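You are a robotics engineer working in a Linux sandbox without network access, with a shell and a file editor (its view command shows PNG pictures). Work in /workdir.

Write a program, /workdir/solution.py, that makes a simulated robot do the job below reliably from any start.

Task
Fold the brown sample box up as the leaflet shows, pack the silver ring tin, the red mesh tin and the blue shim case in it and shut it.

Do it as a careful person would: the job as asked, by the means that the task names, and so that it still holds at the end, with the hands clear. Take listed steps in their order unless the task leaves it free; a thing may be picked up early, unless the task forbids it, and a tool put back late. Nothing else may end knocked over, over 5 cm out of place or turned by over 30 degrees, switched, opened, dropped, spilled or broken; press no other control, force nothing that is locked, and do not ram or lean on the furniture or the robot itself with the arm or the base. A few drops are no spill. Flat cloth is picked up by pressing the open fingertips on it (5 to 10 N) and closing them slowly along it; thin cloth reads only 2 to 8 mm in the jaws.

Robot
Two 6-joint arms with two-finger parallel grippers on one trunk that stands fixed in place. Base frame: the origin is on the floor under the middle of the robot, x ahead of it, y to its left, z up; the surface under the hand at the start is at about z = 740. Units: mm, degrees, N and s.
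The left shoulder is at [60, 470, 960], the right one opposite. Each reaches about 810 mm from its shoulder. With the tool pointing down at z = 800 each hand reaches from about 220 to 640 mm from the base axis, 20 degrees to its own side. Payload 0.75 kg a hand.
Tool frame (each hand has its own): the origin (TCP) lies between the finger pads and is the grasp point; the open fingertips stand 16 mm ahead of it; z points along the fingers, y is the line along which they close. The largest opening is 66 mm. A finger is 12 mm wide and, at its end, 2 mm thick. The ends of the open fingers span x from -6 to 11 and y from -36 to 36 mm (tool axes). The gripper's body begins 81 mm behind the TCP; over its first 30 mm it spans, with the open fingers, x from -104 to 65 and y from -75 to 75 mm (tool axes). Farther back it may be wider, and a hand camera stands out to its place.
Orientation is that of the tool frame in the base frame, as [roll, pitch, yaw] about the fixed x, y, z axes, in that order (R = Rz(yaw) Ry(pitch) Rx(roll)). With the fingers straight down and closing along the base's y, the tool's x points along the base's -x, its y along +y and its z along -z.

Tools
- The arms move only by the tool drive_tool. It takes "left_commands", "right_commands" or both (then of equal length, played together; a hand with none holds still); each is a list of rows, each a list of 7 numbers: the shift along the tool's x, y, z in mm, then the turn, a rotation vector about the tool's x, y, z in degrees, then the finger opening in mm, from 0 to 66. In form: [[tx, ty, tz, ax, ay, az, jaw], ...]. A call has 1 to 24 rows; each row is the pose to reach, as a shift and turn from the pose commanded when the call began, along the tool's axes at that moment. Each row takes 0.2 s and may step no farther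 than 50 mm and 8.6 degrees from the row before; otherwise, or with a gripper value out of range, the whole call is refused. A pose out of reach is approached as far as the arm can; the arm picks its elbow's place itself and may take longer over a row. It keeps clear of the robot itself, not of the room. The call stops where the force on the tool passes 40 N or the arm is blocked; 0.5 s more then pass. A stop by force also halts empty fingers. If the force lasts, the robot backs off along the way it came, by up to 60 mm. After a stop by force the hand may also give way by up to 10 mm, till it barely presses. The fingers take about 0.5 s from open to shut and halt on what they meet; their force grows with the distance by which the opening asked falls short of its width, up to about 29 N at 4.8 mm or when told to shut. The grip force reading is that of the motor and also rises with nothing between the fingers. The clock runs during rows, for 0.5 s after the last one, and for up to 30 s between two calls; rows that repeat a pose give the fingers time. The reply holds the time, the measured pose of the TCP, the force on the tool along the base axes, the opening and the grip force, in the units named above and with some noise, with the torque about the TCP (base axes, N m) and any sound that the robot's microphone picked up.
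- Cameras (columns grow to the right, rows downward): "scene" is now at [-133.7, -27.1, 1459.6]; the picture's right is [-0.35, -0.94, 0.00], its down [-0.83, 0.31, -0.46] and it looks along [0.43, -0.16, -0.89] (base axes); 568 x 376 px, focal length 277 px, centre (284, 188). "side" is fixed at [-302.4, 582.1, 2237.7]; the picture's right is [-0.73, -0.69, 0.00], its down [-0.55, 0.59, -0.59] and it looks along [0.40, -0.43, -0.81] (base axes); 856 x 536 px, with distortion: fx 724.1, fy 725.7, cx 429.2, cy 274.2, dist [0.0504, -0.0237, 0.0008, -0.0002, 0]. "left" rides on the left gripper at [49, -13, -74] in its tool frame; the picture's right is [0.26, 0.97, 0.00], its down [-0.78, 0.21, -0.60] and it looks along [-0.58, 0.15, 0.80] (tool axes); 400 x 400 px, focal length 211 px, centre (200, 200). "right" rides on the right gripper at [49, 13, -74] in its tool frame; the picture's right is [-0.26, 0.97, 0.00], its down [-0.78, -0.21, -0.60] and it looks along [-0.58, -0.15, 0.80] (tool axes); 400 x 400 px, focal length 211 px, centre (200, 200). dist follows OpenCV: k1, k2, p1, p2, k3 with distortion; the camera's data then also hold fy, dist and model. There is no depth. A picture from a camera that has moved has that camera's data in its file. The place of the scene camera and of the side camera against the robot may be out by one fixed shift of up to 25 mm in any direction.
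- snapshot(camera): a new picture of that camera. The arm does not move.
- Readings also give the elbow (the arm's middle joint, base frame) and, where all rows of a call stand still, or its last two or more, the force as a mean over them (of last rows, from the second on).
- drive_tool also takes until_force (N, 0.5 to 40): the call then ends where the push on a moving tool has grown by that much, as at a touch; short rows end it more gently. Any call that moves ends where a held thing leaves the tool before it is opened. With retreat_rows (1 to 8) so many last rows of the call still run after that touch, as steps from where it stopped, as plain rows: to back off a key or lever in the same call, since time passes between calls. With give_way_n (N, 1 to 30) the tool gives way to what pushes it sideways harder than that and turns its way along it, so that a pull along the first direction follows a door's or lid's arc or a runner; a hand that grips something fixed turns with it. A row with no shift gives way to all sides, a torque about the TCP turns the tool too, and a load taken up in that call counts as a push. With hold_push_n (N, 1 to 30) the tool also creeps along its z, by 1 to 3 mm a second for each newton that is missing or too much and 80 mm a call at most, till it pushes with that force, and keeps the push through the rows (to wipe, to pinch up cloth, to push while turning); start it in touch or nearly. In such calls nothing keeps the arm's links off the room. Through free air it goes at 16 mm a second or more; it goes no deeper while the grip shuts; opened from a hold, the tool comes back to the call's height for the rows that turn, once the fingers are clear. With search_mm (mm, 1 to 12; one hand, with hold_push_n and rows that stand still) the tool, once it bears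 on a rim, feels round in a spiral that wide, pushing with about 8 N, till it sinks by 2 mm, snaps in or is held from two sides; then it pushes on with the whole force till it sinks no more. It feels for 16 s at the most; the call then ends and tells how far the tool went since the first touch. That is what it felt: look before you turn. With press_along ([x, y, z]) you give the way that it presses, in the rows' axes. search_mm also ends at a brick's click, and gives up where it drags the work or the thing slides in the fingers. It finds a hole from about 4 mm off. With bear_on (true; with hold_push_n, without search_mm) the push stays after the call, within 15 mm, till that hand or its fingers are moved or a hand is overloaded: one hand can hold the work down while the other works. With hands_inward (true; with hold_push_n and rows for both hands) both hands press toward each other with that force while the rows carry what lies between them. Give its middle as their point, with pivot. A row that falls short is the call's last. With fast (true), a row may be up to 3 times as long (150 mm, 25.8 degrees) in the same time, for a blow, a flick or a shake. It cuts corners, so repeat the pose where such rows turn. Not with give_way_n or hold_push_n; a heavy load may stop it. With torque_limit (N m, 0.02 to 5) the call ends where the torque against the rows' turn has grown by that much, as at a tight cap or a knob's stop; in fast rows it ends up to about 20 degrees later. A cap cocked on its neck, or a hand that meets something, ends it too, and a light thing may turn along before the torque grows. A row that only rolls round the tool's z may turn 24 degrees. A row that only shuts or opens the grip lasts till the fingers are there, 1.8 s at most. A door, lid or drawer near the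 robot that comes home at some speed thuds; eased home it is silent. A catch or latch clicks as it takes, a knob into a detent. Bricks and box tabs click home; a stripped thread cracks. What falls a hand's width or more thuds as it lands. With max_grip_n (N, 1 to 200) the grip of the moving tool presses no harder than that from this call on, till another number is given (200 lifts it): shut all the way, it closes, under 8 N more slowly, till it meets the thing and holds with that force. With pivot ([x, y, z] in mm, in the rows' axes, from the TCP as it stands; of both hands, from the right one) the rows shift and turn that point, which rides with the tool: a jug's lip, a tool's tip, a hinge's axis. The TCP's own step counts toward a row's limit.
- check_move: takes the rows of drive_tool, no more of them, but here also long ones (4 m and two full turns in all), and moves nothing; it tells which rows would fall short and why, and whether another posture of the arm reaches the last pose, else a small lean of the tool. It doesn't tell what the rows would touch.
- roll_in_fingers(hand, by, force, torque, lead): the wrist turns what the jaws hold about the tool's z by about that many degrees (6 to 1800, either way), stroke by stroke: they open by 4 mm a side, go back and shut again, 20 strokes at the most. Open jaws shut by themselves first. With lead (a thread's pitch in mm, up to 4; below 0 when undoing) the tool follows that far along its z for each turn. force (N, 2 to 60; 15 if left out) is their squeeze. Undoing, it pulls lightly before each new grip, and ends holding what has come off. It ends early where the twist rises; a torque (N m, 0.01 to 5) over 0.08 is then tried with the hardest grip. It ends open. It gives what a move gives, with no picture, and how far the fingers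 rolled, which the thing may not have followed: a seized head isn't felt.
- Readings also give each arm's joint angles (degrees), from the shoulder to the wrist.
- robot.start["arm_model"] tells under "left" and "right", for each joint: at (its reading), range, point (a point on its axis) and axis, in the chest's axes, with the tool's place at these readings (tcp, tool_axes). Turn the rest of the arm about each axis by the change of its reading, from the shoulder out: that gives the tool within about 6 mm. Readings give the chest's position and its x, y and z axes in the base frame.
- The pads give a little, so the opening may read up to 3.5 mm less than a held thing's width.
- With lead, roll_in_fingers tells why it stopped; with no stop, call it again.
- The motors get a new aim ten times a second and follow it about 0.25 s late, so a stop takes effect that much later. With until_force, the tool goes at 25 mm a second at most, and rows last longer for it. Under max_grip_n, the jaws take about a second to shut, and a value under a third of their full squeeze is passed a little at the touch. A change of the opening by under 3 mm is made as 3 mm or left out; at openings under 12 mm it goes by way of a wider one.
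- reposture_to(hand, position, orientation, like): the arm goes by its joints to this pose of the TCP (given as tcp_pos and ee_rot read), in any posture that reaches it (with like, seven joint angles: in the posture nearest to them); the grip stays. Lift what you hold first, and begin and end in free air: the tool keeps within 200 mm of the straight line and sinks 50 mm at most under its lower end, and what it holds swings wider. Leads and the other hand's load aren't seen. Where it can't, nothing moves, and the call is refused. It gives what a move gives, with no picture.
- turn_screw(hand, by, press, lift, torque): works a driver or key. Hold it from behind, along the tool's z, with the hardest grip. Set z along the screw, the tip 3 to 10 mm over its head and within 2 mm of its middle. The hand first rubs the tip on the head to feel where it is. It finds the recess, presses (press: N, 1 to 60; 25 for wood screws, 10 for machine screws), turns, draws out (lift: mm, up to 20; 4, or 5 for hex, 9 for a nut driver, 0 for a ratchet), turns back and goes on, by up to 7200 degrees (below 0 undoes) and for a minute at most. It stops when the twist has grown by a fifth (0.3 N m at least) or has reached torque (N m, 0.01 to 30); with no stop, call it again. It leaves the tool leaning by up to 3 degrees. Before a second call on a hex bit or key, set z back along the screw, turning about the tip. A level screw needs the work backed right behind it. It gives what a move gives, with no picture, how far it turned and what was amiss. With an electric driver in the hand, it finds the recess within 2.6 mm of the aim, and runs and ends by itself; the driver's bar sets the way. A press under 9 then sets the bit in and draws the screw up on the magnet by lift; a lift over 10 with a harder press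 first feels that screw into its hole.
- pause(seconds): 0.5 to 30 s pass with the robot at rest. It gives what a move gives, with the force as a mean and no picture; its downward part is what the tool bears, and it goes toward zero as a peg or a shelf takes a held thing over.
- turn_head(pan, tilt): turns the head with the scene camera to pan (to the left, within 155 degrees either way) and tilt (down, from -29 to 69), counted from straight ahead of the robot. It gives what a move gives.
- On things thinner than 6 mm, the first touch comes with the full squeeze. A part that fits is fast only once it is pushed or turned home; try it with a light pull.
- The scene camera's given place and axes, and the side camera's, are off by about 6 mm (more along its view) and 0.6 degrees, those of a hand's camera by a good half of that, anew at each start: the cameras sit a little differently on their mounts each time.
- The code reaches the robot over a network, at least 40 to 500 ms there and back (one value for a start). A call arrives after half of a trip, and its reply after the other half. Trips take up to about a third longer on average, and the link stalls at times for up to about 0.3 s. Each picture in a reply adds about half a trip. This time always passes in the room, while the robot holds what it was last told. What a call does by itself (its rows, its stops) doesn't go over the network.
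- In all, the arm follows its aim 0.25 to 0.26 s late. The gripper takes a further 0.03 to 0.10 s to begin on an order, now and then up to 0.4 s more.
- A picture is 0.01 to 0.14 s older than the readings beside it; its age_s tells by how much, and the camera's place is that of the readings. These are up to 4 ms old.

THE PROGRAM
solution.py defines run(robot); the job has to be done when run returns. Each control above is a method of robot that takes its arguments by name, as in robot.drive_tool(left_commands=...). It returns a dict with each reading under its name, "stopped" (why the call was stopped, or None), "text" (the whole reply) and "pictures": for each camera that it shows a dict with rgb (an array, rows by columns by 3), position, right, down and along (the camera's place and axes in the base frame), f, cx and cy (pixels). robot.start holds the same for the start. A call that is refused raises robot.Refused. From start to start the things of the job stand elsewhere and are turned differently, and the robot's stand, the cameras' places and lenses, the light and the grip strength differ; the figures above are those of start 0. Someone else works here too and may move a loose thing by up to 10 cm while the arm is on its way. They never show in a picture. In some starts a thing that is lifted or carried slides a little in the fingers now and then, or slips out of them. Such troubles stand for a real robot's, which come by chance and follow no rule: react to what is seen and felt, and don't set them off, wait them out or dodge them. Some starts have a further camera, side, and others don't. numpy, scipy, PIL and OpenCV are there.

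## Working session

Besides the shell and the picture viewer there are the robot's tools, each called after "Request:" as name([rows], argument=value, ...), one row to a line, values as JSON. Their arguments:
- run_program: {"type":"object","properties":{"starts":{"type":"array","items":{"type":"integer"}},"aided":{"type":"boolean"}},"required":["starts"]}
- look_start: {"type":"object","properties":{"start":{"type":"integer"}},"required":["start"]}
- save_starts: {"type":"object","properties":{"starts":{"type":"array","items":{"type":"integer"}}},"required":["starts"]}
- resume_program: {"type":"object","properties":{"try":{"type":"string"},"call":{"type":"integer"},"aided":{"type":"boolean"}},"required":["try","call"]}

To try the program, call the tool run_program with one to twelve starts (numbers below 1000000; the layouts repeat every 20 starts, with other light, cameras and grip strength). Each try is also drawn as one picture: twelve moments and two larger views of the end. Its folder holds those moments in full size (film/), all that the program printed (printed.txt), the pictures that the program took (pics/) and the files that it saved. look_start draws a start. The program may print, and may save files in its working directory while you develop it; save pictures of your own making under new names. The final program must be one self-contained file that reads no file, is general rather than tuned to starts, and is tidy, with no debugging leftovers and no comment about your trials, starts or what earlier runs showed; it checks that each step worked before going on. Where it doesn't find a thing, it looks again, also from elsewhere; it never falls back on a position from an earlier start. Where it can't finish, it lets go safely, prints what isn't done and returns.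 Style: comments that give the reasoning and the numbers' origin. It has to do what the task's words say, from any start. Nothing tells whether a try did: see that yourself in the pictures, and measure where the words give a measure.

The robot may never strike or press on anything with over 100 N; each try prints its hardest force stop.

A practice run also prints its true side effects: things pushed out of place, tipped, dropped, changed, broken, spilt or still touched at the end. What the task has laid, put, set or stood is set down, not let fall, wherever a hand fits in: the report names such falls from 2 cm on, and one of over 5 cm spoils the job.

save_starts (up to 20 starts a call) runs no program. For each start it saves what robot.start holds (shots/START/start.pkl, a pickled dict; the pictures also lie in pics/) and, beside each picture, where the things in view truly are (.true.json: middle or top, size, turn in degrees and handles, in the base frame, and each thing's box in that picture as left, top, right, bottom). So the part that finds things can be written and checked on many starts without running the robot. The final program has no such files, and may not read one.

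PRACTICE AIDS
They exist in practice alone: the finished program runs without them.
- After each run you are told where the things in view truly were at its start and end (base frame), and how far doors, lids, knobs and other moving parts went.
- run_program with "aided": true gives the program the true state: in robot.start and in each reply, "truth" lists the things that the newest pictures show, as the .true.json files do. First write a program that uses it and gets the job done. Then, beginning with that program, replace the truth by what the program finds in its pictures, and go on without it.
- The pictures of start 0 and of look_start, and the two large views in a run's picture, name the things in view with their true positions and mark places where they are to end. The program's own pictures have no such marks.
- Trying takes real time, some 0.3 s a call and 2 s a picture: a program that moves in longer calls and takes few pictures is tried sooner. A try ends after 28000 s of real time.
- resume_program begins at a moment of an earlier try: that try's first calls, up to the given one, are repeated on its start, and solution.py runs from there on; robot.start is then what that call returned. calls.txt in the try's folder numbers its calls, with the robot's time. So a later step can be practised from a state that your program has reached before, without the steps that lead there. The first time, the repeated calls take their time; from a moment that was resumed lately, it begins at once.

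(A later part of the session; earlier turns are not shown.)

```bash
cd /workdir && cat src/68_lid.py dev/harness.py dev/util.py dev/dry.py dev/t16.py dev/v3.py
```

```text
    # ---- the lid

    def on_front(self, box, height, jaw, aside=0):
        """The right hand astride the locked front wall, upright or leant `aside` to the right."""
        yaw = box.yaw + (-90 if aside else 90)
        return tip_at(box.point(-65.7, -15 - aside, height), tool(yaw, aside, box.yaw - 90), jaw)

    def drag(self, goal):
        """Take the tray by its front wall and slide it to a place."""
        rig, arm = self.rig, self.right
        for attempt in range(4):
            self.find_box(arm)
            way = goal - self.box.place
            if np.hypot(*way[:2]) < 8 + 2 * attempt and abs(way[2]) < 3 + attempt:
                return
            self.travel(arm, self.on_front(self.box, 28, 40), step=12)
            rig.move(arm, *[arm.aim.but(jaw=0)] * 2, max_grip_n=15)
            rig.move(arm, *[self.on_front(self.box.but(place), 28, 0) for place in np.linspace(self.box.place, goal, 12)])
            rig.home_in(arm)
            show(arm, "dragged")
            self.box = self.box.but(goal)
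            rig.move(arm, *[arm.aim.but(jaw=40)] * 3, arm.aim.but(40 * Z, jaw=40), step=12)
        raise Trouble("the tray could not be slid into reach")

    def to_lid_station(self):
        self.box = self.box.but(front=90, top=90, inner=90, **{"left side": 89, "right side": 89,
                                                                 "left front ear": 90, "right front ear": 90})
        self.lift_off(self.left)
        self.go_home(self.left)
        self.drag(FLAP_PLACE)

    @staticmethod
    def astride_lid(arm, finger, lean, edge, box, newtons=0.0, jaw=OPEN, overlap=17):
        """Open fingers astride the lid's side edge, `edge` from its middle, with `finger` behind it."""
        along = -sin(lean) * level(box.yaw + 90 * arm.side) - cos(lean) * Z
        axes = fork_axes(along, arm.side * finger * np.cross(box.way("lid"), along))
        tip = box.on("lid", 85, arm.side * edge, -CARD / 2) + overlap * along
        tip[2] = max(tip[2], TABLE + 2)
        return tip_at(tip, axes, jaw, finger, newtons * box.normal("lid"))

    def fork_for_lid(self, arm, edge, boxes):
        outward = level(self.box.yaw + 90 * arm.side)
        option, _ = self.choose(arm, product((1, -1), (48, 42, 36)), lambda finger, lean: [
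            self.astride_lid(arm, finger, lean, edge, box).but(out * outward)
            for box, out in [(boxes[0], 26)] + [(box, 0) for box in boxes]])
        note("fork", option)
        return partial(self.astride_lid, arm, *option, edge)

    def grip_tray(self, aside=0):
        pose = self.on_front(self.box, 28, 34, aside)
        self.travel(self.right, pose.but(-30 * pose.axes[:, 2]))
        self.rig.move(self.right, pose, pose, step=8)
        self.rig.move(self.right, *[pose.but(jaw=0)] * 2, max_grip_n=22)

    def crease_back(self):
        rig, arm, box = self.rig, self.left, self.box
        outward, ups = level(box.yaw + 90), box.but(back=6).folding({"back": 90, "lid": 7}, 5)
        self.grip_tray()
        fork = self.fork_for_lid(arm, 121.7, ups)
        upright, edge, tilt = self.right.aim, box.point(-70.5, 0), turn(-outward, 10)
        rig.move(self.right, Pose(edge + tilt @ (upright.p - edge), tilt @ upright.axes, 0), step=3)
        rig.picture(self.right);show(self.right, "tilted")
        under = fork(box.but(back=6))
        self.travel(arm, under.but(28 * outward + 25 * Z))
        rig.move(arm, under.but(22 * outward), under, step=10)
        rig.picture(arm);show(arm, "under")
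        rig.move(self.right, upright.but(force=-3 * Z), step=3)
        show(arm, "lowered")
        rig.move(arm, *[fork(b, min(k / 2, 2.2)) for k, b in enumerate(ups)])
        show(arm, "raised")
        downs = [fork(b, np.interp(b.angles["back"], (30, 50), (-1.5, 0)), 16, 12)
                 for b in ups[-1].folding({"back": 4, "lid": 0}, 6)]
        rig.move(arm, *downs, downs[-1])
        show(arm, "laid back")
        free = fork(box.but(back=5), 0, 50, 12)
        rig.move(arm, free, free, free, free.but(30 * outward + 10 * Z))
        show(arm, "released")
        self.release_tray()
        self.box = box.but(back=12)

    def release_tray(self):
        arm = self.right
        loose = arm.aim.but(jaw=30, force=NO_FORCE)
        self.rig.move(arm, loose, loose, loose, loose.but(-45 * loose.axes[:, 2]), step=10)

    def plan_tab(self, arm, name, alongs, spots):
        """How the hand is to fold a wing or the flap, and where the other one pins the lid."""
        outward = turn(Z, self.box.yaw) @ PANELS[name].way
        (along, sideways, lean, finger), work = self.choose(
            arm, product(alongs, (0, -12, 12, -24, 24), (48, 42, 36), (1, -1)), lambda along, sideways, lean, finger: [
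                self.behind(self.box.but(**{name: a}), name, along, *self.across_hinge(name, finger, lean, sideways))
                .but(out * outward) for a, out in ((25, 30), (25, 0), (60, 0), (110, 0), (160, 0))])
        note(name, along, sideways, lean, finger)
        pose = self.pressing_pose(self.other(arm), [[self.box.point(*spot, CARD)] for spot in spots], (25, 32, 40, 18), work)
        return along, partial(self.across_hinge, name, finger, sideways=sideways), lean, pose

    def fold_tab(self, arm, name, angle, alongs, spots):
        holder = self.other(arm)
        self.go_home(holder)
        # With the lid pressed flat, the set of the back crease rocks the tray up.
        self.box = self.box.but(base=self.box.angles["back"], **{name: 25})
        along, hand, lean, pose = self.plan_tab(arm, name, alongs, spots)
        self.fold_over(arm, name, along, hand, [({}, 0, lean), ({name: angle}, 7.8, lean)],
                       pin=partial(self.press, holder, pose, 28, 6 * turn(Z, self.box.yaw) @ PANELS[name].way, 45))
        self.lift_off(holder)
        self.go_home(holder)
        self.box = self.box.but(base=0)
        self.measure(arm, [name, "back"], *PANELS[name].hinge[:2])

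    def fold_wing(self, arm):
        self.fold_tab(arm, f"{arm.name} wing", 144, (0,), ((180, 5 * arm.side), (195, 0)))

    def fold_flap(self):
        self.fold_tab(self.left, "flap", 95, (30, 10), ((185, -30), (175, -35)))

    def raise_back(self):
        rig, arm, box = self.rig, self.left, self.box
        outward, ups = level(box.yaw + 90), [box] + box.folding({"back": 90, "lid": 7}, 5)
        self.grip_tray(38)
        fork = self.fork_for_lid(arm, 87, ups)
        under = fork(box).but(-4 * Z)
        self.travel(arm, under.but(24 * outward), step=12)
        rig.move(arm, under, step=8)
        show(arm, "under")
        rig.move(arm, *[fork(b, min(k / 2, 2.4)) for k, b in enumerate(ups)])
        show(arm, "raised")
        rig.pause(SETTING_TIME)
        downs = [fork(b) for b in ups[-1].folding({"back": 40, "lid": 0}, 6)]
        rig.move(arm, *downs, downs[-1].but(-70 * downs[-1].axes[:, 2]))
        show(arm, "released")
        self.release_tray()
        self.go_home(self.right)
        self.box = box.but(back=52)
        self.measure(arm, ["back", "lid"], 70, 0, 240)

    @staticmethod
    def on_lid(finger, sideways, box, short, jaw, tilt, backward=0.0, down=0.0):
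        """One finger on the lid's outside, `short` of its ridge with the flap, the other one `jaw`
        ahead of it. The hand leans `sideways` to the left and by `tilt` toward the back."""
        axes = turn(level(box.yaw + 90), tilt) @ tool(box.yaw - 90 * finger, sideways, box.yaw + 90)
        slope = max(box.angles["back"] + box.angles["lid"], 90 - tilt)
        tip = box.on("lid", PANELS["lid"].width, 0, -CARD / 2) - short * (cos(slope) * level(box.yaw) + sin(slope) * Z)
        return tip_at(tip, axes, jaw, finger, backward * level(box.yaw) - down * Z)

    @staticmethod
    def astride_ridge(box, short, beyond):
        """Opening and tilt that put the other finger on the flap, `beyond` the ridge."""
        chord = box.on("flap", beyond, 0, -CARD / 2) - box.on("lid", PANELS["lid"].width - short, 0, -CARD / 2)
        return np.linalg.norm(chord), np.degrees(np.arcsin(unit(chord)[2]))

    def shutting(self, finger, sideways):
        """The left hand's poses for shutting the lid, in five parts."""
        at, box = partial(self.on_lid, finger, sideways), self.box
        springy = box.angles["flap"]

        def astride(lid, flap, short, beyond, *force):
            there = box.but(back=89, lid=lid, flap=flap)
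            return at(there, short, *self.astride_ridge(there, short, beyond), *force)

        def through(make, *stations):
            return [make(*values) for a, b in zip(stations, stations[1:])
                    for values in np.linspace(a, b, 2 + int(np.abs(np.subtract(a, b)).max() / 4))[1:]]
        ups = box.folding({"back": 90, "lid": 20}, 5)
        jaw, tilt = self.astride_ridge(ups[-1].but(flap=springy + 5), 13, 15)
        over = [at(box, 13, 60, 0).but(14 * level(box.yaw))] + [
            at(b, 13, 60, tilt * (k / len(ups)) ** 2, -min(k, 2.2)) for k, b in enumerate([box] + ups)]
        nest = [at(ups[-1], 13, gap, tilt, -2, 1) for gap in np.linspace(56, jaw, 6)]
        nest.append(astride(20, springy + 10, 13, 15, -1.5, 3.5))
        lower = through(astride, (20, springy + 10, 13, 15, -1.5, 3.5), (45, springy + 10, 14, 15, -0.5, 3),
                        (66, springy + 5, 18, 15, 0, 2.2))
        bend = through(astride, (66, springy + 5, 18, 15, 0, 2.2), (66, springy + 3, 36, 22, 0, 2.2),
                       (66, 104, 40, 22, 8.5, 3))
        tuck = through(astride, (66, 104, 40, 22, 8.5, 3), (72, 104, 40, 22, 8.5, 3), (78, 100, 40, 20, 8, 3))
        return over, nest, lower, bend, tuck

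    def backstop(self, lean, tilt):
        """The right hand's shut fingertips against the back wall, high enough that it cannot tip."""
        yaw = self.box.yaw
        return tip_at(self.box.point(76.5, 0, 33), turn(level(yaw + 90), tilt) @ tool(yaw, lean, yaw - 90), 0)

    def shut(self):
        rig, arm, holder, box = self.rig, self.left, self.right, self.box
        backward, height = level(box.yaw), box.points()[:, 2].max() + TIP + 12
        self.grip_tray(38)

        def reach(sideways, finger):
            over, nest, *_ = self.shutting(finger, sideways)
            return [over[0].at_height(height)] + over + nest
        (sideways, finger), _ = self.choose(arm, product((20, 26), (1,)), reach)
        over, nest, lower, bend, tuck = self.shutting(finger, sideways)
        note("ridge", sideways, finger)
        self.travel(arm, over[0], height, step=12)
        rig.move(arm, *over)
        show(arm, "over")
        rig.move(arm, *nest)
        show(arm, "nested")
        self.release_tray()
        self.go_home(holder)
        show(arm, "alone")
        rig.move(arm, *lower)
        show(arm, "lower")
        self.box = box.but(back=89, lid=66)
        option, (stop,) = self.choose(holder, product((35, 42), (15, 20)), lambda *o: [self.backstop(*o)], lower[-1:] + bend + tuck)
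        note("backstop", option)
        self.travel(holder, stop.but(12 * backward - 50 * stop.axes[:, 2]), TABLE + 90)
        rig.move(holder, stop.but(12 * backward), stop.but(1 * backward), step=8)
        rig.settle(holder)
        show(holder, "backstop")
        save("backstop")
        for path in (bend, tuck):
            path = rig.line(arm, path, 5)
            rig.play({arm: path, holder: [stop.but(force=-(pose.force @ backward) * backward) for pose in path]})
            show(arm, "tuck"), show(holder, "tuck")
            rig.home_in(holder), rig.home_in(arm)
            show(arm, "homed"), show(holder, "homed")
        at = partial(self.on_lid, finger, sideways)
        entered, flush = box.but(back=88, lid=80), box.but(back=88, lid=93)
        path = rig.line(arm, [at(entered, 40, 50, -8, 0, 3), at(entered, 40, 62, 5, 0, 3), at(flush, 38, 62, 5, 0, 5)], 3)
        rig.play({arm: path, holder: [stop.but(force=-max(pose.force @ backward, 0) * backward) for pose in path]})
        show(arm, "pressed")
        rig.move(holder, stop.but(10 * backward))
        rig.pause(SETTING_TIME)
        self.lift_off(arm, holder)
        show(arm, "off")
"""dev harness: logs calls, saves pictures with beliefs and truth, checkpoints"""
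import sys,os,pickle,time,traceback,builtins
sys.path.insert(0,'/workdir/dev')
import numpy as np, sol
from sol import *
np.set_printoptions(precision=1,suppress=True,linewidth=220)
NAMES={'left side':'left side','right side':'right side','left front ear':'left front ear','right front ear':'right front ear','left back ear':'left back ear','right back ear':'right back ear','front wall':'front','wall top':'top','inner wall':'inner','back wall':'back','lid':'lid','left lid wing':'left wing','right lid wing':'right wing','tuck flap':'flap','lid flap':'flap','flap':'flap'}
S={}
def note(*a):
    a=[round(float(x),2) if isinstance(x,(float,np.floating)) else x for x in a]
    builtins.print(f"[{S['P'].n}]" if 'P' in S else '',*a,file=open('log.txt','a'))
sol.note=note
class Proxy:
    def __init__(s,robot,n=0,T=None):
        s.r=robot;s.n=n;s.start=robot.start;s.Refused=robot.Refused;s.T=T or {};s.age={};s.eat(robot.start);s.last=robot.start;s.tag=''
    def eat(s,r):
        for t in r.get('truth',[]) or []: k=t['name'].replace('brown sample box ','');k=NAMES.get(k,k);s.T[k]=t;s.age[k]=s.n
    def __getattr__(s,name):
        f=getattr(s.r,name)
        def call(**kw):
            r=f(**kw);s.n+=1;s.eat(r)
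            if name=='snapshot':
                j=S['job'];c=kw['camera'];arm={'left':j.left,'right':j.right}.get(c)
                pickle.dump(dict(cam=c,shot=r['pictures'][c],camera=arm and arm.camera(),read=arm and arm.read,opening=arm and arm.opening,hands=[a.true_pose() for a in j.rig.arms],box=j.box,T=s.T,age=s.age,n=s.n,tag=sys._getframe(2).f_code.co_name+'<'+sys._getframe(3).f_code.co_name),open(f'snap{s.n:04d}.pkl','wb'))
            else:
                if 'left_tcp_pos' in r: s.last=r
                extra=[l[:150] for l in r.get('text','').split('\n') if l and not l.startswith(('time_s','left_','right_','chest','head pan','left joints','right joints','truth','stops so'))]
                if extra and name!='check_move': note('  !!',name,extra)
                j=S.get('job')
                if j: pickle.dump((s.n,name,[(a.joints,a.going,a.trim,a.commanded,a.aim) for a in j.rig.arms],{k:v for k,v in r.items() if k not in('text','pictures','truth')},s.T),open('calls.pkl','ab'))
            return r
        return call
def truth_angles(): return {k:t['now'] for k,t in S['P'].T.items() if 'now' in t}
def ang():
    P=S['P'];b=P.T.get('brown sample box')
    if not b: return ''
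    short=lambda n:''.join(w[0] for w in n.split()) if ' ' in n else n
    return f"T{[int(c) for c in b['centre']]} {b['yaw']+90:.0f} t{b['tilt']} "+' '.join(f"{short(k)}={t['now']:.0f}"+('' if P.age.get(k)==P.n else '?') for k,t in sorted(P.T.items()) if 'now' in t and abs(t['now'])>1.5)
def show(arm,*tag):
    j=S['job'];R=turn(Z,j.box.yaw);p=arm.true_pose()
    note(*tag,arm.name[0],'tip',j.box.local(p.tip()),'err',(p.tip()-arm.aim.but(jaw=arm.opening).tip())@R,'F',vec(*j.rig.reply[arm.name+'_wrist_force'])@R,'jaw',arm.opening,ang())
sol.show=show;sol.ang=ang;sol.truth_angles=truth_angles;sol.S=S
def save(name):
    j=S['job'];P=S['P'];r=j.rig.robot;j.rig.robot=None;unchunk(j)
    pickle.dump((j,P.n,P.T),open(f'state_{name}.pkl','wb'));j.rig.robot=r;note('=== saved',name,'call',P.n,'t',P.last['time_s'],ang())
def play(robot,stages,state=None,at=None):
    if state:
        j,n,T=pickle.load(open(state,'rb'))
        j.rig.__dict__.setdefault('clicks',0)
        if at:
            f=open(f'/workdir/runs/{at[0]}/calls.pkl','rb')
            while True:
                n,_,arms,reply,T=pickle.load(f)
                if n==at[1]: break
            for a,v in zip(j.rig.arms,arms): a.joints,a.going,a.trim,a.commanded,a.aim=v
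            j.rig.take(reply)
        P=S['P']=Proxy(robot,n,T);j.rig.robot=P
    else:
        P=S['P']=Proxy(robot);j=Job(P)
    S['job']=j
    try:
        for st in stages:
            if callable(st): st(j);save(st.__name__.strip('<>'))
            else: eval('j.'+st+('' if '(' in st else '()'),{**vars(sol),'j':j});save(''.join(c for c in st if c.isalnum() or c=='_'))
    except Exception: note(traceback.format_exc()[-900:]);note(ang())
sol.debug=lambda *a:None
sol.save=save
def chunked(j,n=2,names=(),finger=0,minlen=12):
    """play long single-arm paths n rows at a time, logging"""
    rig=j.rig;old=type(rig).play
    def play(paths,**o):
        L=max(map(len,paths.values()))
        if L<minlen or sys._getframe(1).f_code.co_name=='travel': return old(rig,paths,**o)
        for k in range(0,L,n):
            old(rig,{a:p[k:k+n] or p[-1:] for a,p in paths.items()},**o)
            t=truth_angles()
            for a in paths: note(k,a.name[0],[t.get(m) for m in names],j.box.local(a.true_pose().tip(finger)),'aim',j.box.local(a.aim.tip(finger)),a.aim.force@turn(Z,j.box.yaw),'F',vec(*rig.reply[a.name+'_wrist_force'])@turn(Z,j.box.yaw),a.opening)
    rig.play=play
def unchunk(j): j.rig.__dict__.pop('play',None)
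import sys;sys.path.insert(0,'/workdir/dev')
from sol import *
import sol,pickle,glob,json,time
np.set_printoptions(precision=2,suppress=True,linewidth=200)
def calls(run):
    f=open(f'{run}/calls.pkl','rb');o=[]
    while True:
        try: o.append(pickle.load(f))
        except EOFError: return o
def snaps(run,tag=''):
    for f in sorted(glob.glob(f'{run}/snap*.pkl')):
        r=pickle.load(open(f,'rb'));r['file']=f
        if tag in r['tag']: yield r
def campic(shot): return Picture(shot['rgb'],Camera(vec(*shot['position']),np.stack([shot["right"], shot["down"], shot["along"]], 1),(shot['f'],shot['cx'],shot['cy'])))
def pic(r): return Picture(r['shot']['rgb'],r['camera'],r.get('hands',())) if r['camera'] else campic(r['shot'])
def state(run,name): return pickle.load(open(f'{run}/state_{name}.pkl','rb'))[0]
def sheet(ims,cols,path='/workdir/pics/m1.png'):
    ims=[np.uint8(np.clip(np.nan_to_num(i),0,255)) for i in ims];ims=[i if i.ndim==3 else np.dstack([i]*3) for i in ims]
    h=max(i.shape[0] for i in ims);w=max(i.shape[1] for i in ims);ims=[np.pad(i,((0,h-i.shape[0]),(0,w-i.shape[1]),(0,0))) for i in ims]
    ims+=[ims[0]*0]*(-len(ims)%cols);cv2.imwrite(path,np.vstack([np.hstack(ims[i:i+cols]) for i in range(0,len(ims),cols)])[...,::-1])
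"""dry run with ideal kinematics: reach and clearances"""
from util import *
import harness
sol.save=lambda n:None;sol.note=lambda *a:print(*a) if a[0]=="choose" else None;sol.show=lambda *a:None;sol.ang=lambda:''
LOG={}
def where():
    f=sys._getframe(2);n=[]
    while f:
        if f.f_code.co_filename.endswith('sol.py') and f.f_code.co_name not in('move','play','<dictcomp>'): n.append(f.f_code.co_name+(':'+f.f_locals['name'] if isinstance(f.f_locals.get('name'),str) and f.f_code.co_name not in('measure',) else ''))
        f=f.f_back
    return ">".join(n[::-1][:4])
def fore(a):
    L=a.forward(a.inverse(a.aim.p,a.aim.axes))[2];f=np.linspace(L[2][0],L[3][0],14)
    return np.vstack([f+30*d for d in(X,-X,Y,-Y,Z,-Z)])
def make(j):
    rig=j.rig
    def play(paths,**o):
        w=where();ob=cKDTree(j.obstacles())
        for k in range(max(map(len,paths.values()))):
            for arm,p in paths.items():
                new=p[min(k,len(p)-1)];a,b=arm.commanded;arm.aim=new;c,d=arm.commanded=arm.command_for(new)
                if np.linalg.norm(c-a)>50 or np.linalg.norm(to_rotvec(b.T@d))>8.6: print('STEP',w,np.linalg.norm(c-a),np.linalg.norm(to_rotvec(b.T@d)))
                arm.read=arm.joints;arm.opening=new.jaw
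            H=[np.vstack([hand_points(a.aim),fore(a)]) for a in rig.arms];hh=gap(*H)
            for arm in paths:
                body=arm.aim.p+BODY@arm.aim.axes.T
                room=max([m for m in(-20,-10,0,10,20,30) if clear_of_room(arm,arm.aim,m)]+[-99])
                v=vec(arm.spare(arm.aim),hh,ob.query(body)[0].min(),body[:,2].min()-TABLE,room);key=w+' '+arm.name[0]
                LOG[key]=np.minimum(LOG.get(key,v),v)
    rig.play=play;rig.pause=lambda s:None;rig.picture=lambda a:None;j.locate=lambda p:True
def report(all=False):
    print('spare, hand-hand, body-things, body-table, room')
    for k,v in LOG.items():
        if all or v[0]<3 or v[1]<30 or v[2]<18 or v[3]<25 or v[4]<10: print(k.ljust(70),v.round())
    LOG.clear()
def fresh(run='runs/013_start0'):
    j=state(run,'calibrate');k=Job.__new__(Job);rig=j.rig
    R=sol.Rig;sol.Rig=lambda r:rig;k.__init__(None);sol.Rig=R;k.box=j.box;make(k);return k
def verbose(): sol.debug=lambda o,m,path,f:print('   ',o,round(m),np.min([f(p) for p in path[::-3]+path[:1]],0).round())
def verbose():
    def dbg(o,m,path,f):
        arm=sys._getframe(1).f_locals['arm'];q=np.array([arm.reading_for(p) for p in path])
        print('   ',o,round(m),np.min([f(p) for p in path[::-3]+path[:1]],0).round(),q.min(0)[1:].round(),q.max(0)[1:].round())
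    sol.debug=dbg
def verbose(fn=None):
    def dbg(o,m,path,f):
        if not path or (fn and sys._getframe(2).f_code.co_name!=fn): return
        arm=sys._getframe(1).f_locals['arm'];q=np.array([arm.reading_for(p) for p in path])
        if m>0: print('   ',str(o).replace('np.float64','').replace('array',''),round(m),np.min([f(p) for p in path[::-3]+path[:1]],0).round(),q.min(0)[1:].round(),q.max(0)[1:].round())
    sol.debug=dbg
from dry import *
sol.note=print
j=state('runs/054_start0','raise_back');make(j);j.gauge=lambda p,n:None
j.box=j.box.but(flap=60);print(j.box.angles)
for part in j.shutting(1,28):
    for p in part[::2]: print(j.box.local(p.tip(1)).round(),j.box.local(p.tip(-1)).round(),round(p.jaw),j.left.reading_for(p).round(),p.force.round(1))
    print()
j.shut();report(True)
from util import *
L=pickle.load(open('dev/snaplist.pkl','rb'))
def load(i):
    r=pickle.load(open(L[i][0],'rb'));true={k:t['now'] for k,t in r['T'].items() if 'now' in t}
    b=r['box'];return r,Box(*b.place,{**dict.fromkeys(PANELS,0.0),**true}),true
def draw(p,b,zoom=1):
    e=Evidence(p,b);s=e.edges(b);im=np.ascontiguousarray(p.rgb.copy());im[~e.open]*=0.5
    im=cv2.resize(im,None,fx=zoom,fy=zoom)
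    for q,v in zip(p.camera.project(b.rims()[0]),s):
        if v: cv2.circle(im,tuple(np.int32(q*zoom).tolist()),1,(0,255,0) if v>0 else (255,0,0),-1)
    return im
if __name__=='__main__':
  C={2:{'right side':(0,60)},0:{'right side':(0,60)},1:{'right side':(0,60)},5:{'left side':(0,60)},3:{'right side':(0,110)},6:{'left side':(0,110)},
   8:{'left side':(50,100),'left front ear':(-20,110)},10:{'right side':(50,100),'right front ear':(-20,110)},12:{'left side':(50,100),'left back ear':(-20,110)},14:{'right side':(50,100),'right back ear':(-20,110)},
   16:{'left side':(50,100),'left front ear':(-20,110)},18:{'right side':(50,100),'right front ear':(-20,110)},20:{'left side':(50,100),'left back ear':(-20,110)},22:{'right side':(50,100),'right back ear':(-20,110)},38:{'left side':(50,100)},39:{'right side':(50,100)}}
  for i in (29,35,36,42,43,44,49): C[i]={'front':(0,15),'top':(0,45)}
  for i in (37,45,47,50,51,52,53,54): C[i]={'front':(0,70),'top':(0,90)}
  for i in (55,56,65,68,74): C[i]={'front':(40,90),'top':(46,100),'inner':(0,110)}
  for i in (99,107,113): C[i]={'back':(0,27),'left wing':(0,120)}
  for i in (104,111,117): C[i]={'back':(0,27),'right wing':(0,120)}
  for i in (108,114): C[i]={'back':(0,27),'flap':(0,120)}
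  for i in (112,118): C[i]={'back':(0,80),'lid':(-3,30)}
  ims=[]
  for i,rg in C.items():
    if sys.argv[1:] and str(i) not in sys.argv: continue
    r,b,true=load(i);p=pic(r);t=time.time()
    b0,share,n=fit_place(p,b);b0=b.but(b0.place,**{k:np.mean(v) for k,v in rg.items()})
    f=fit_angles(p,b0,rg);e=Evidence(p,b0)
    print(i,{k:(round(true.get(k,0)),round(f.angles[k])) for k in rg},f.place-b0.place,round(e.support(b.but(f.place))),round(e.support(f)),round(e.faint,3),round(time.time()-t,1))
    ims.append(draw(p,f))
  sheet(ims[:12],4)
```

```bash
cd /workdir && ls . pics runs/056_start0 | head -120; cat runs/056_start0/log.txt | cut -c1-230 | sed -E "s/ (lfe|rfe|ls|rs|front|inner|top|lbe|rbe)=[-0-9?]*//g" | tail -90
```

```text
.:
backup
build.sh
dev
geo0.py
lg.sh
mont.py
pics
runs
shots
solution.py
src
start0

pics:
m1.png
m2.png

runs/056_start0:
calls.pkl
calls.txt
film
film.png
log.txt
pics
printed.txt
snap0353.pkl
snap0366.pkl
snap0368.pkl
snap0375.pkl
snap0391.pkl
snap0405.pkl
snap0451.pkl
solution.py
state_backstop.pkl
state_dragLID_PLACE.pkl
state_fold_flap.pkl
state_fold_wingjleft.pkl
state_fold_wingjright.pkl
state_lambda.pkl
state_raise_back.pkl
state_shut.pkl
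[340] left wing 0 0 36 -1
[344] under l tip [186.5  85.3  23.2] err [ 1.5  0.8 -2. ] F [ 1.4  0.  -3.2] jaw 65.9 T[306, -182, 741] 49 t0 back=11 lid=-2
[346] pinned l tip [187.8  83.5  25.6] err [ 2.8 -1.   0.5] F [-0.4 -1.1 -4.3] jaw 65.9 T[312, -181, 757] 50 t13 back=12 lw=26
[347] folded l tip [186.   54.3  26. ] err [ 1.   0.9 -1.8] F [1.4 7.8 8.6] jaw 40.0 T[312, -181, 757] 50 t13 back=12 lw=146
[348] held l tip [185.9  53.5  25.3] err [ 0.9  0.1 -2.5] F [0.8 5.3 5.6] jaw 40.3 T[312, -181, 757] 50 t13 back=12 lw=150
[349] released l tip [184.5  93.4  59. ] err [-0.5  1.6 -4.2] F [-2.1 -7.1 -4.5] jaw 40.5 T[312, -181, 757] 50 t13 back=12 lw=89
[353] locate [ 1.4 -0.2  0.2] [ 315.4 -182.3   50. ] 0.96 159 T[311, -183, 741] 50 t0 back=13 lw=89
[353] === saved fold_wingjleft call 353 t 1059.2 T[311, -183, 741] 50 t0 back=13 lw=89
[353] flap 30 -12 42 1
[357] under l tip [239.5  35.5  26.4] err [ 0.3  0.9 -2. ] F [ 1.7 -8.5 -5.6] jaw 65.9 T[311, -183, 741] 50 t0 back=13 lw=89
[359] pinned l tip [240.5  36.3  27. ] err [ 1.4  1.7 -1.3] F [ 1.5 -7.4 -6.2] jaw 65.9 T[314, -183, 757] 50 t13 back=13 flap=24 lw=89
[360] folded l tip [211.   39.   37.9] err [-13.7   6.3   0.3] F [ 5.1 -3.9 -2.8] jaw 40.6 T[314, -183, 757] 50 t13 back=13 flap=124 lw=89
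[361] held l tip [204.6  40.3  38.8] err [-20.1   7.5   1.2] F [ 3.2 -5.7 -2.2] jaw 40.6 T[314, -183, 757] 50 t13 back=13 flap=133 lw=89
[362] released l tip [252.6  35.3  54.9] err [-0.6  2.5 -4.1] F [-1.2  0.6 -4. ] jaw 40.0 T[314, -183, 757] 50 t13 back=13 flap=78 lw=89
[366] locate [ 2.2 -1.5  0.9] [ 317.6 -183.8   50.8] 0.98 122 T[313, -184, 741] 51 t0 back=13 flap=78 lw=89
[366] === saved fold_flap call 366 t 1110.1 T[313, -184, 741] 51 t0 back=13 flap=78 lw=89
[368] locate [ 0.6 -1.1  0.1] [ 318.3 -184.8   50.9] 1.0 133 T[313, -184, 741] 51 t0 back=13? flap=78 lw=89
[372] dragged r tip [ 65.  156.6  28.2] err [0.2 0.6 0.2] F [-10.3  -2.3   1.7] jaw 9.0 T[296, -8, 743] 10 t0 back=14 flap=78 lw=89
[375] locate [-0.5  2.3  0.4] [299.5  -7.7  10.4] 0.96 164 T[296, -8, 741] 10 t0 back=14 flap=78 lw=89
[375] === saved dragLID_PLACE call 375 t 1132.7 T[296, -8, 741] 10 t0 back=14 flap=78 lw=89
[376] right wing 0 0 42 -1
[380] under r tip [185.  -86.3  28.8] err [-0.  -0.5  0. ] F [-11.   -4.8   3.2] jaw 65.9 T[296, -8, 741] 10 t0 back=14 flap=78 lw=89
[382] pinned r tip [185.9 -89.3  22.7] err [ 0.9 -3.5 -6. ] F [-6.3 -2.7 -0.1] jaw 65.9 T[297, -6, 758] 9 t14 back=14 flap=78 lw=89 rw=17
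[383] folded r tip [182.7 -52.5  25.3] err [-2.3  2.2 -4.1] F [-9.3 -6.9  7.2] jaw 40.3 T[297, -6, 758] 9 t14 back=14 flap=78 lw=89 rw=158
[384] held r tip [182.7 -51.7  24.4] err [-2.3  3.  -5. ] F [-5.1 -5.5  5.2] jaw 40.5 T[297, -6, 758] 9 t14 back=14 flap=78 lw=89 rw=161
[385] released r tip [184.  -91.3  60. ] err [-1.   1.8 -4.8] F [11.9  4.8 -5. ] jaw 40.5 T[297, -6, 758] 9 t14 back=14 flap=78 lw=89 rw=96
[391] locate [ 1.  -0.1 -0.7] [300.5  -7.7   9.7] 0.98 91 T[296, -8, 741] 9 t0 back=14 flap=78 lw=89 rw=96
[391] === saved fold_wingjright call 391 t 1195.0 T[296, -8, 741] 9 t0 back=14 flap=78 lw=89 rw=96
[395] fork (1, 42)
[397] under l tip [185.9  53.6  35.1] err [-2.3  2.2 -1.7] F [-5.8  7.2  3.2] jaw 65.9 T[300, -6, 742] 9 t0 back=14 flap=78 lw=89 rw=96
[398] raised l tip [ 22.9  81.3 110.1] err [-4.9  1.2 -2.5] F [ 5.7 -7.4 -2.9] jaw 65.9 T[298, -5, 742] 10 t1 back=14? flap=78 lw=89 lid=10 rw=96
[400] released l tip [151.4 101.4 138. ] err [-0.8  0.3 -3.3] F [ 6.3 -5.3 -3.2] jaw 65.9 T[297, -5, 742] 10 t0 back=46 flap=78 lw=89 rw=96?
[405] locate [ -3.1 -11.   -3.7] [297.4 -18.7   6. ] 0.94 132 T[294, -18, 741] 5 t0 back=46 flap=78 lw=89 rw=96
[405] === saved raise_back call 405 t 1252.5 T[294, -18, 741] 5 t0 back=46 flap=78 lw=89 rw=96
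[405] === saved lambda call 405 t 1252.5 T[294, -18, 741] 5 t0 back=46 flap=78 lw=89 rw=96
[409] ridge 26 1
[411] 0 l [54.1, 0.8, 78.3] [170.6  -0.6 117. ] aim [174.5   0.  123. ] [-1. -0.  0.] F [  9.3 -11.8  -1. ] 60.1
[412] 3 l [72.5, 3.4, 78.3] [114.6  -1.3 143.9] aim [121.8   0.  150.4] [-2.2 -0.   0. ] F [  8.2 -10.   -1.7] 60.1
[413] 6 l [90.4, 6.5, 78.3] [ 61.2  -0.4 152.4] aim [ 66.5  -0.  158.3] [-2.2 -0.   0. ] F [  7.4 -10.4  -1.8] 60.1
[414] 9 l [90.6, 22.1, 78.3] [ 27.8  -0.  150.8] aim [ 31.3   0.  153. ] [-2.2 -0.   0. ] F [ 2.3 -1.3  2.8] 60.2
[414] over l tip [  0.6   0.  163.7] err [-3.6  0.  -2. ] F [ 2.3 -1.3  2.8] jaw 60.2 T[297, -15, 744] 6 t2 back=91 flap=78 lw=89 lid=22 rw=96
[415] 0 l [90.6, 24.2, 78.3] [ 25.4   1.2 150.4] aim [ 31.3   0.  153. ] [-2. -0. -1.] F [-5.2  8.6  0.9] 43.4
[416] 3 l [90.6, 24.9, 78.4] [ 24.5   0.9 150.5] aim [ 31.3   0.  153. ] [-2. -0. -1.] F [-6.6 10.3  1.1] 22.8
[417] 6 l [90.6, 24.9, 90.6] [ 25.8  -0.  148.4] aim [ 34.    0.  153.6] [-1.5 -0.  -3.5] F [ 6.5 -9.8  1.8] 22.1
[417] nested l tip [ 15.7   0.1 153. ] err [-8.1  0.1 -5. ] F [ 6.5 -9.8  1.8] jaw 22.1 T[297, -15, 742] 6 t0 back=91 flap=91 lw=89 lid=25 rw=96
[418] 0 r [90.6, 24.8, 90.6] [-49.4 -53.7  33.5] aim [-50.7 -53.   28. ] [0. 0. 0.] F [ -6.5 -10.3  14.3] 29.7
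[419] 3 r [90.6, 24.8, 90.6] [-51.5 -71.8  49.8] aim [-50.7 -69.6  49.3] [0. 0. 0.] F [ 4.   4.6 -6.2] 29.7
[420] 6 r [90.6, 24.8, 90.6] [-52.  -83.   63.9] aim [-50.7 -80.7  63.5] [0. 0. 0.] F [ 3.9  4.2 -5. ] 29.7
[422] alone l tip [ 15.6   0.6 153.2] err [-8.2  0.6 -4.8] F [ 3.7 -6.4  1.7] jaw 22.0 T[297, -15, 741] 6 t0 back=91 flap=91 lw=89 lid=25 rw=96
[423] 0 l [90.6, 34.0, 91.0] [  9.2   1.  140. ] aim [ 14.6  -0.  144.7] [-1.1 -0.  -3.3] F [ 6.3 -9.1  0.9] 22.1
[424] 3 l [90.6, 44.8, 88.7] [ -8.2   1.8 127. ] aim [ -2.8  -0.  132.3] [-0.6  0.  -3.1] F [ 4.5 -9.1  0.4] 22.3
[425] 6 l [90.6, 54.7, 86.4] [-20.9   2.3 112.4] aim [-16.5   0.  116.5] [-0.3 -0.  -2.7] F [ 3.2 -9.6 -1.1] 22.7
[426] 9 l [90.6, 64.8, 79.6] [-29.5   2.5  94.8] aim [-26.4   0.   98.6] [-0.1  0.  -2.3] F [ 1.1 -2.   5.5] 25.8
[427] 12 l [90.6, 68.6, 78.9] [-32.    2.4  87.7] aim [-28.9   0.   92.4] [ 0.   0.  -2.2] F [ 1.  -0.6  4. ] 25.8
[427] lower l tip [-44.6   2.4  85.1] err [-2.6  2.4 -4.4] F [ 1.  -0.6  4. ] jaw 25.8 T[297, -14, 741] 6 t0 back=91 flap=79 lw=89 lid=69 rw=96
[427] backstop (35, 15)
[429] 0 r [90.6, 69.4, 78.7] [ 93.8 -20.   57.1] aim [ 94.6 -16.4  55.6] [0. 0. 0.] F [-8.7 -5.2  2.8] 0.0
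[430] 3 r [90.6, 69.5, 78.7] [89.5 -6.8 40. ] aim [90.  -4.1 38.7] [0. 0. 0.] F [-7.8 -6.2  3.3] 0.0
[431] 6 r [90.6, 69.6, 78.7] [78.1 -4.2 31.5] aim [77.5 -0.  33. ] [0. 0. 0.] F [11.4  7.1 -4.4] 0.0
[433] backstop r tip [78.1 -1.5 33.5] err [ 0.6 -1.5  0.5] F [-6.8 -5.9  2. ] jaw 0.0 T[296, -13, 741] 5 t0 back=91 flap=79 lw=89 lid=70 rw=96
[433] === saved backstop call 433 t 1309.3 T[296, -13, 741] 5 t0 back=91 flap=79 lw=89 lid=70 rw=96
[434] tuck l tip [-32.6   0.4  77.7] err [-2.3  0.4 -2.5] F [-7.7 -1.   6.8] jaw 43.3 T[283, -17, 741] 5 t0 back=85 flap=125 lw=89 lid=71 rw=96
[434] tuck r tip [67.1 -1.6 34.4] err [-9.4 -1.6  1.4] F [ 5.7 -3.5  0.5] jaw 0.0 T[283, -17, 741] 5 t0 back=85 flap=125 lw=89 lid=71 rw=96
[438] homed l tip [-28.6   3.1  76.8] err [ 1.7  3.1 -3.4] F [-7.5  3.5  2.8] jaw 43.3 T[285, -14, 741] 5 t0 back=84 flap=127 lw=89 lid=72 rw=95
[438] homed r tip [71.   1.9 34. ] err [-5.5  1.9  1. ] F [ 2.6 -4.4  3.7] jaw 0.0 T[285, -14, 741] 5 t0 back=84 flap=127 lw=89 lid=72 rw=95
[439] tuck l tip [-28.4   1.4  64.7] err [7.8 1.4 5.1] F [-5.7 -0.9 11.5] jaw 43.5 T[285, -14, 741] 5 t0 back=85 flap=133 lw=89 lid=77 rw=95
[439] tuck r tip [70.6  2.1 34. ] err [-5.9  2.1  1. ] F [-2.2 -6.4  2.8] jaw 0.0 T[285, -14, 741] 5 t0 back=85 flap=133 lw=89 lid=77 rw=95
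[443] homed l tip [-31.4   1.8  57.9] err [ 4.8  1.8 -1.7] F [-2.1 -3.4  8.8] jaw 46.2 T[286, -13, 741] 5 t0 back=86 flap=128 lw=88 lid=81 rw=94
[443] homed r tip [71.1  4.8 32.9] err [-5.4  4.8 -0.1] F [5.5 0.3 2.6] jaw 0.0 T[286, -13, 741] 5 t0 back=86 flap=128 lw=88 lid=81 rw=94
[444] pressed l tip [-48.9   3.   47.8] err [1.1 3.  0.6] F [ 1.9  3.1 11.1] jaw 61.6 T[275, -14, 741] 5 t0 back=91 flap=88 lw=88 lid=92 rw=94
[447] off l tip [-51.    1.1 104. ] err [-1.   1.1 -3.2] F [-0.3  0.7 -4.4] jaw 61.5 T[273, -14, 741] 5 t0 back=87 flap=88 lw=88 lid=91 rw=94
[448] later l tip [-50.7  -0.7 107.6] err [-0.7 -0.7  0.4] F [ 1.1 -0.6 -3.7] jaw 61.5 T[273, -14, 741] 5 t0 back=87 flap=88 lw=88 lid=91 rw=94
[452] end l tip [ 18.2 274.1 173.8] err [-0.3  3.4 -0.2] F [ 2.2 -1.4 -1.5] jaw 65.5 T[273, -14, 741] 5 t0 back=87 flap=88 lw=88 lid=91 rw=94
[452] === saved shut call 452 t 1391.1 T[273, -14, 741] 5 t0 back=87 flap=88 lw=88 lid=91 rw=94
```

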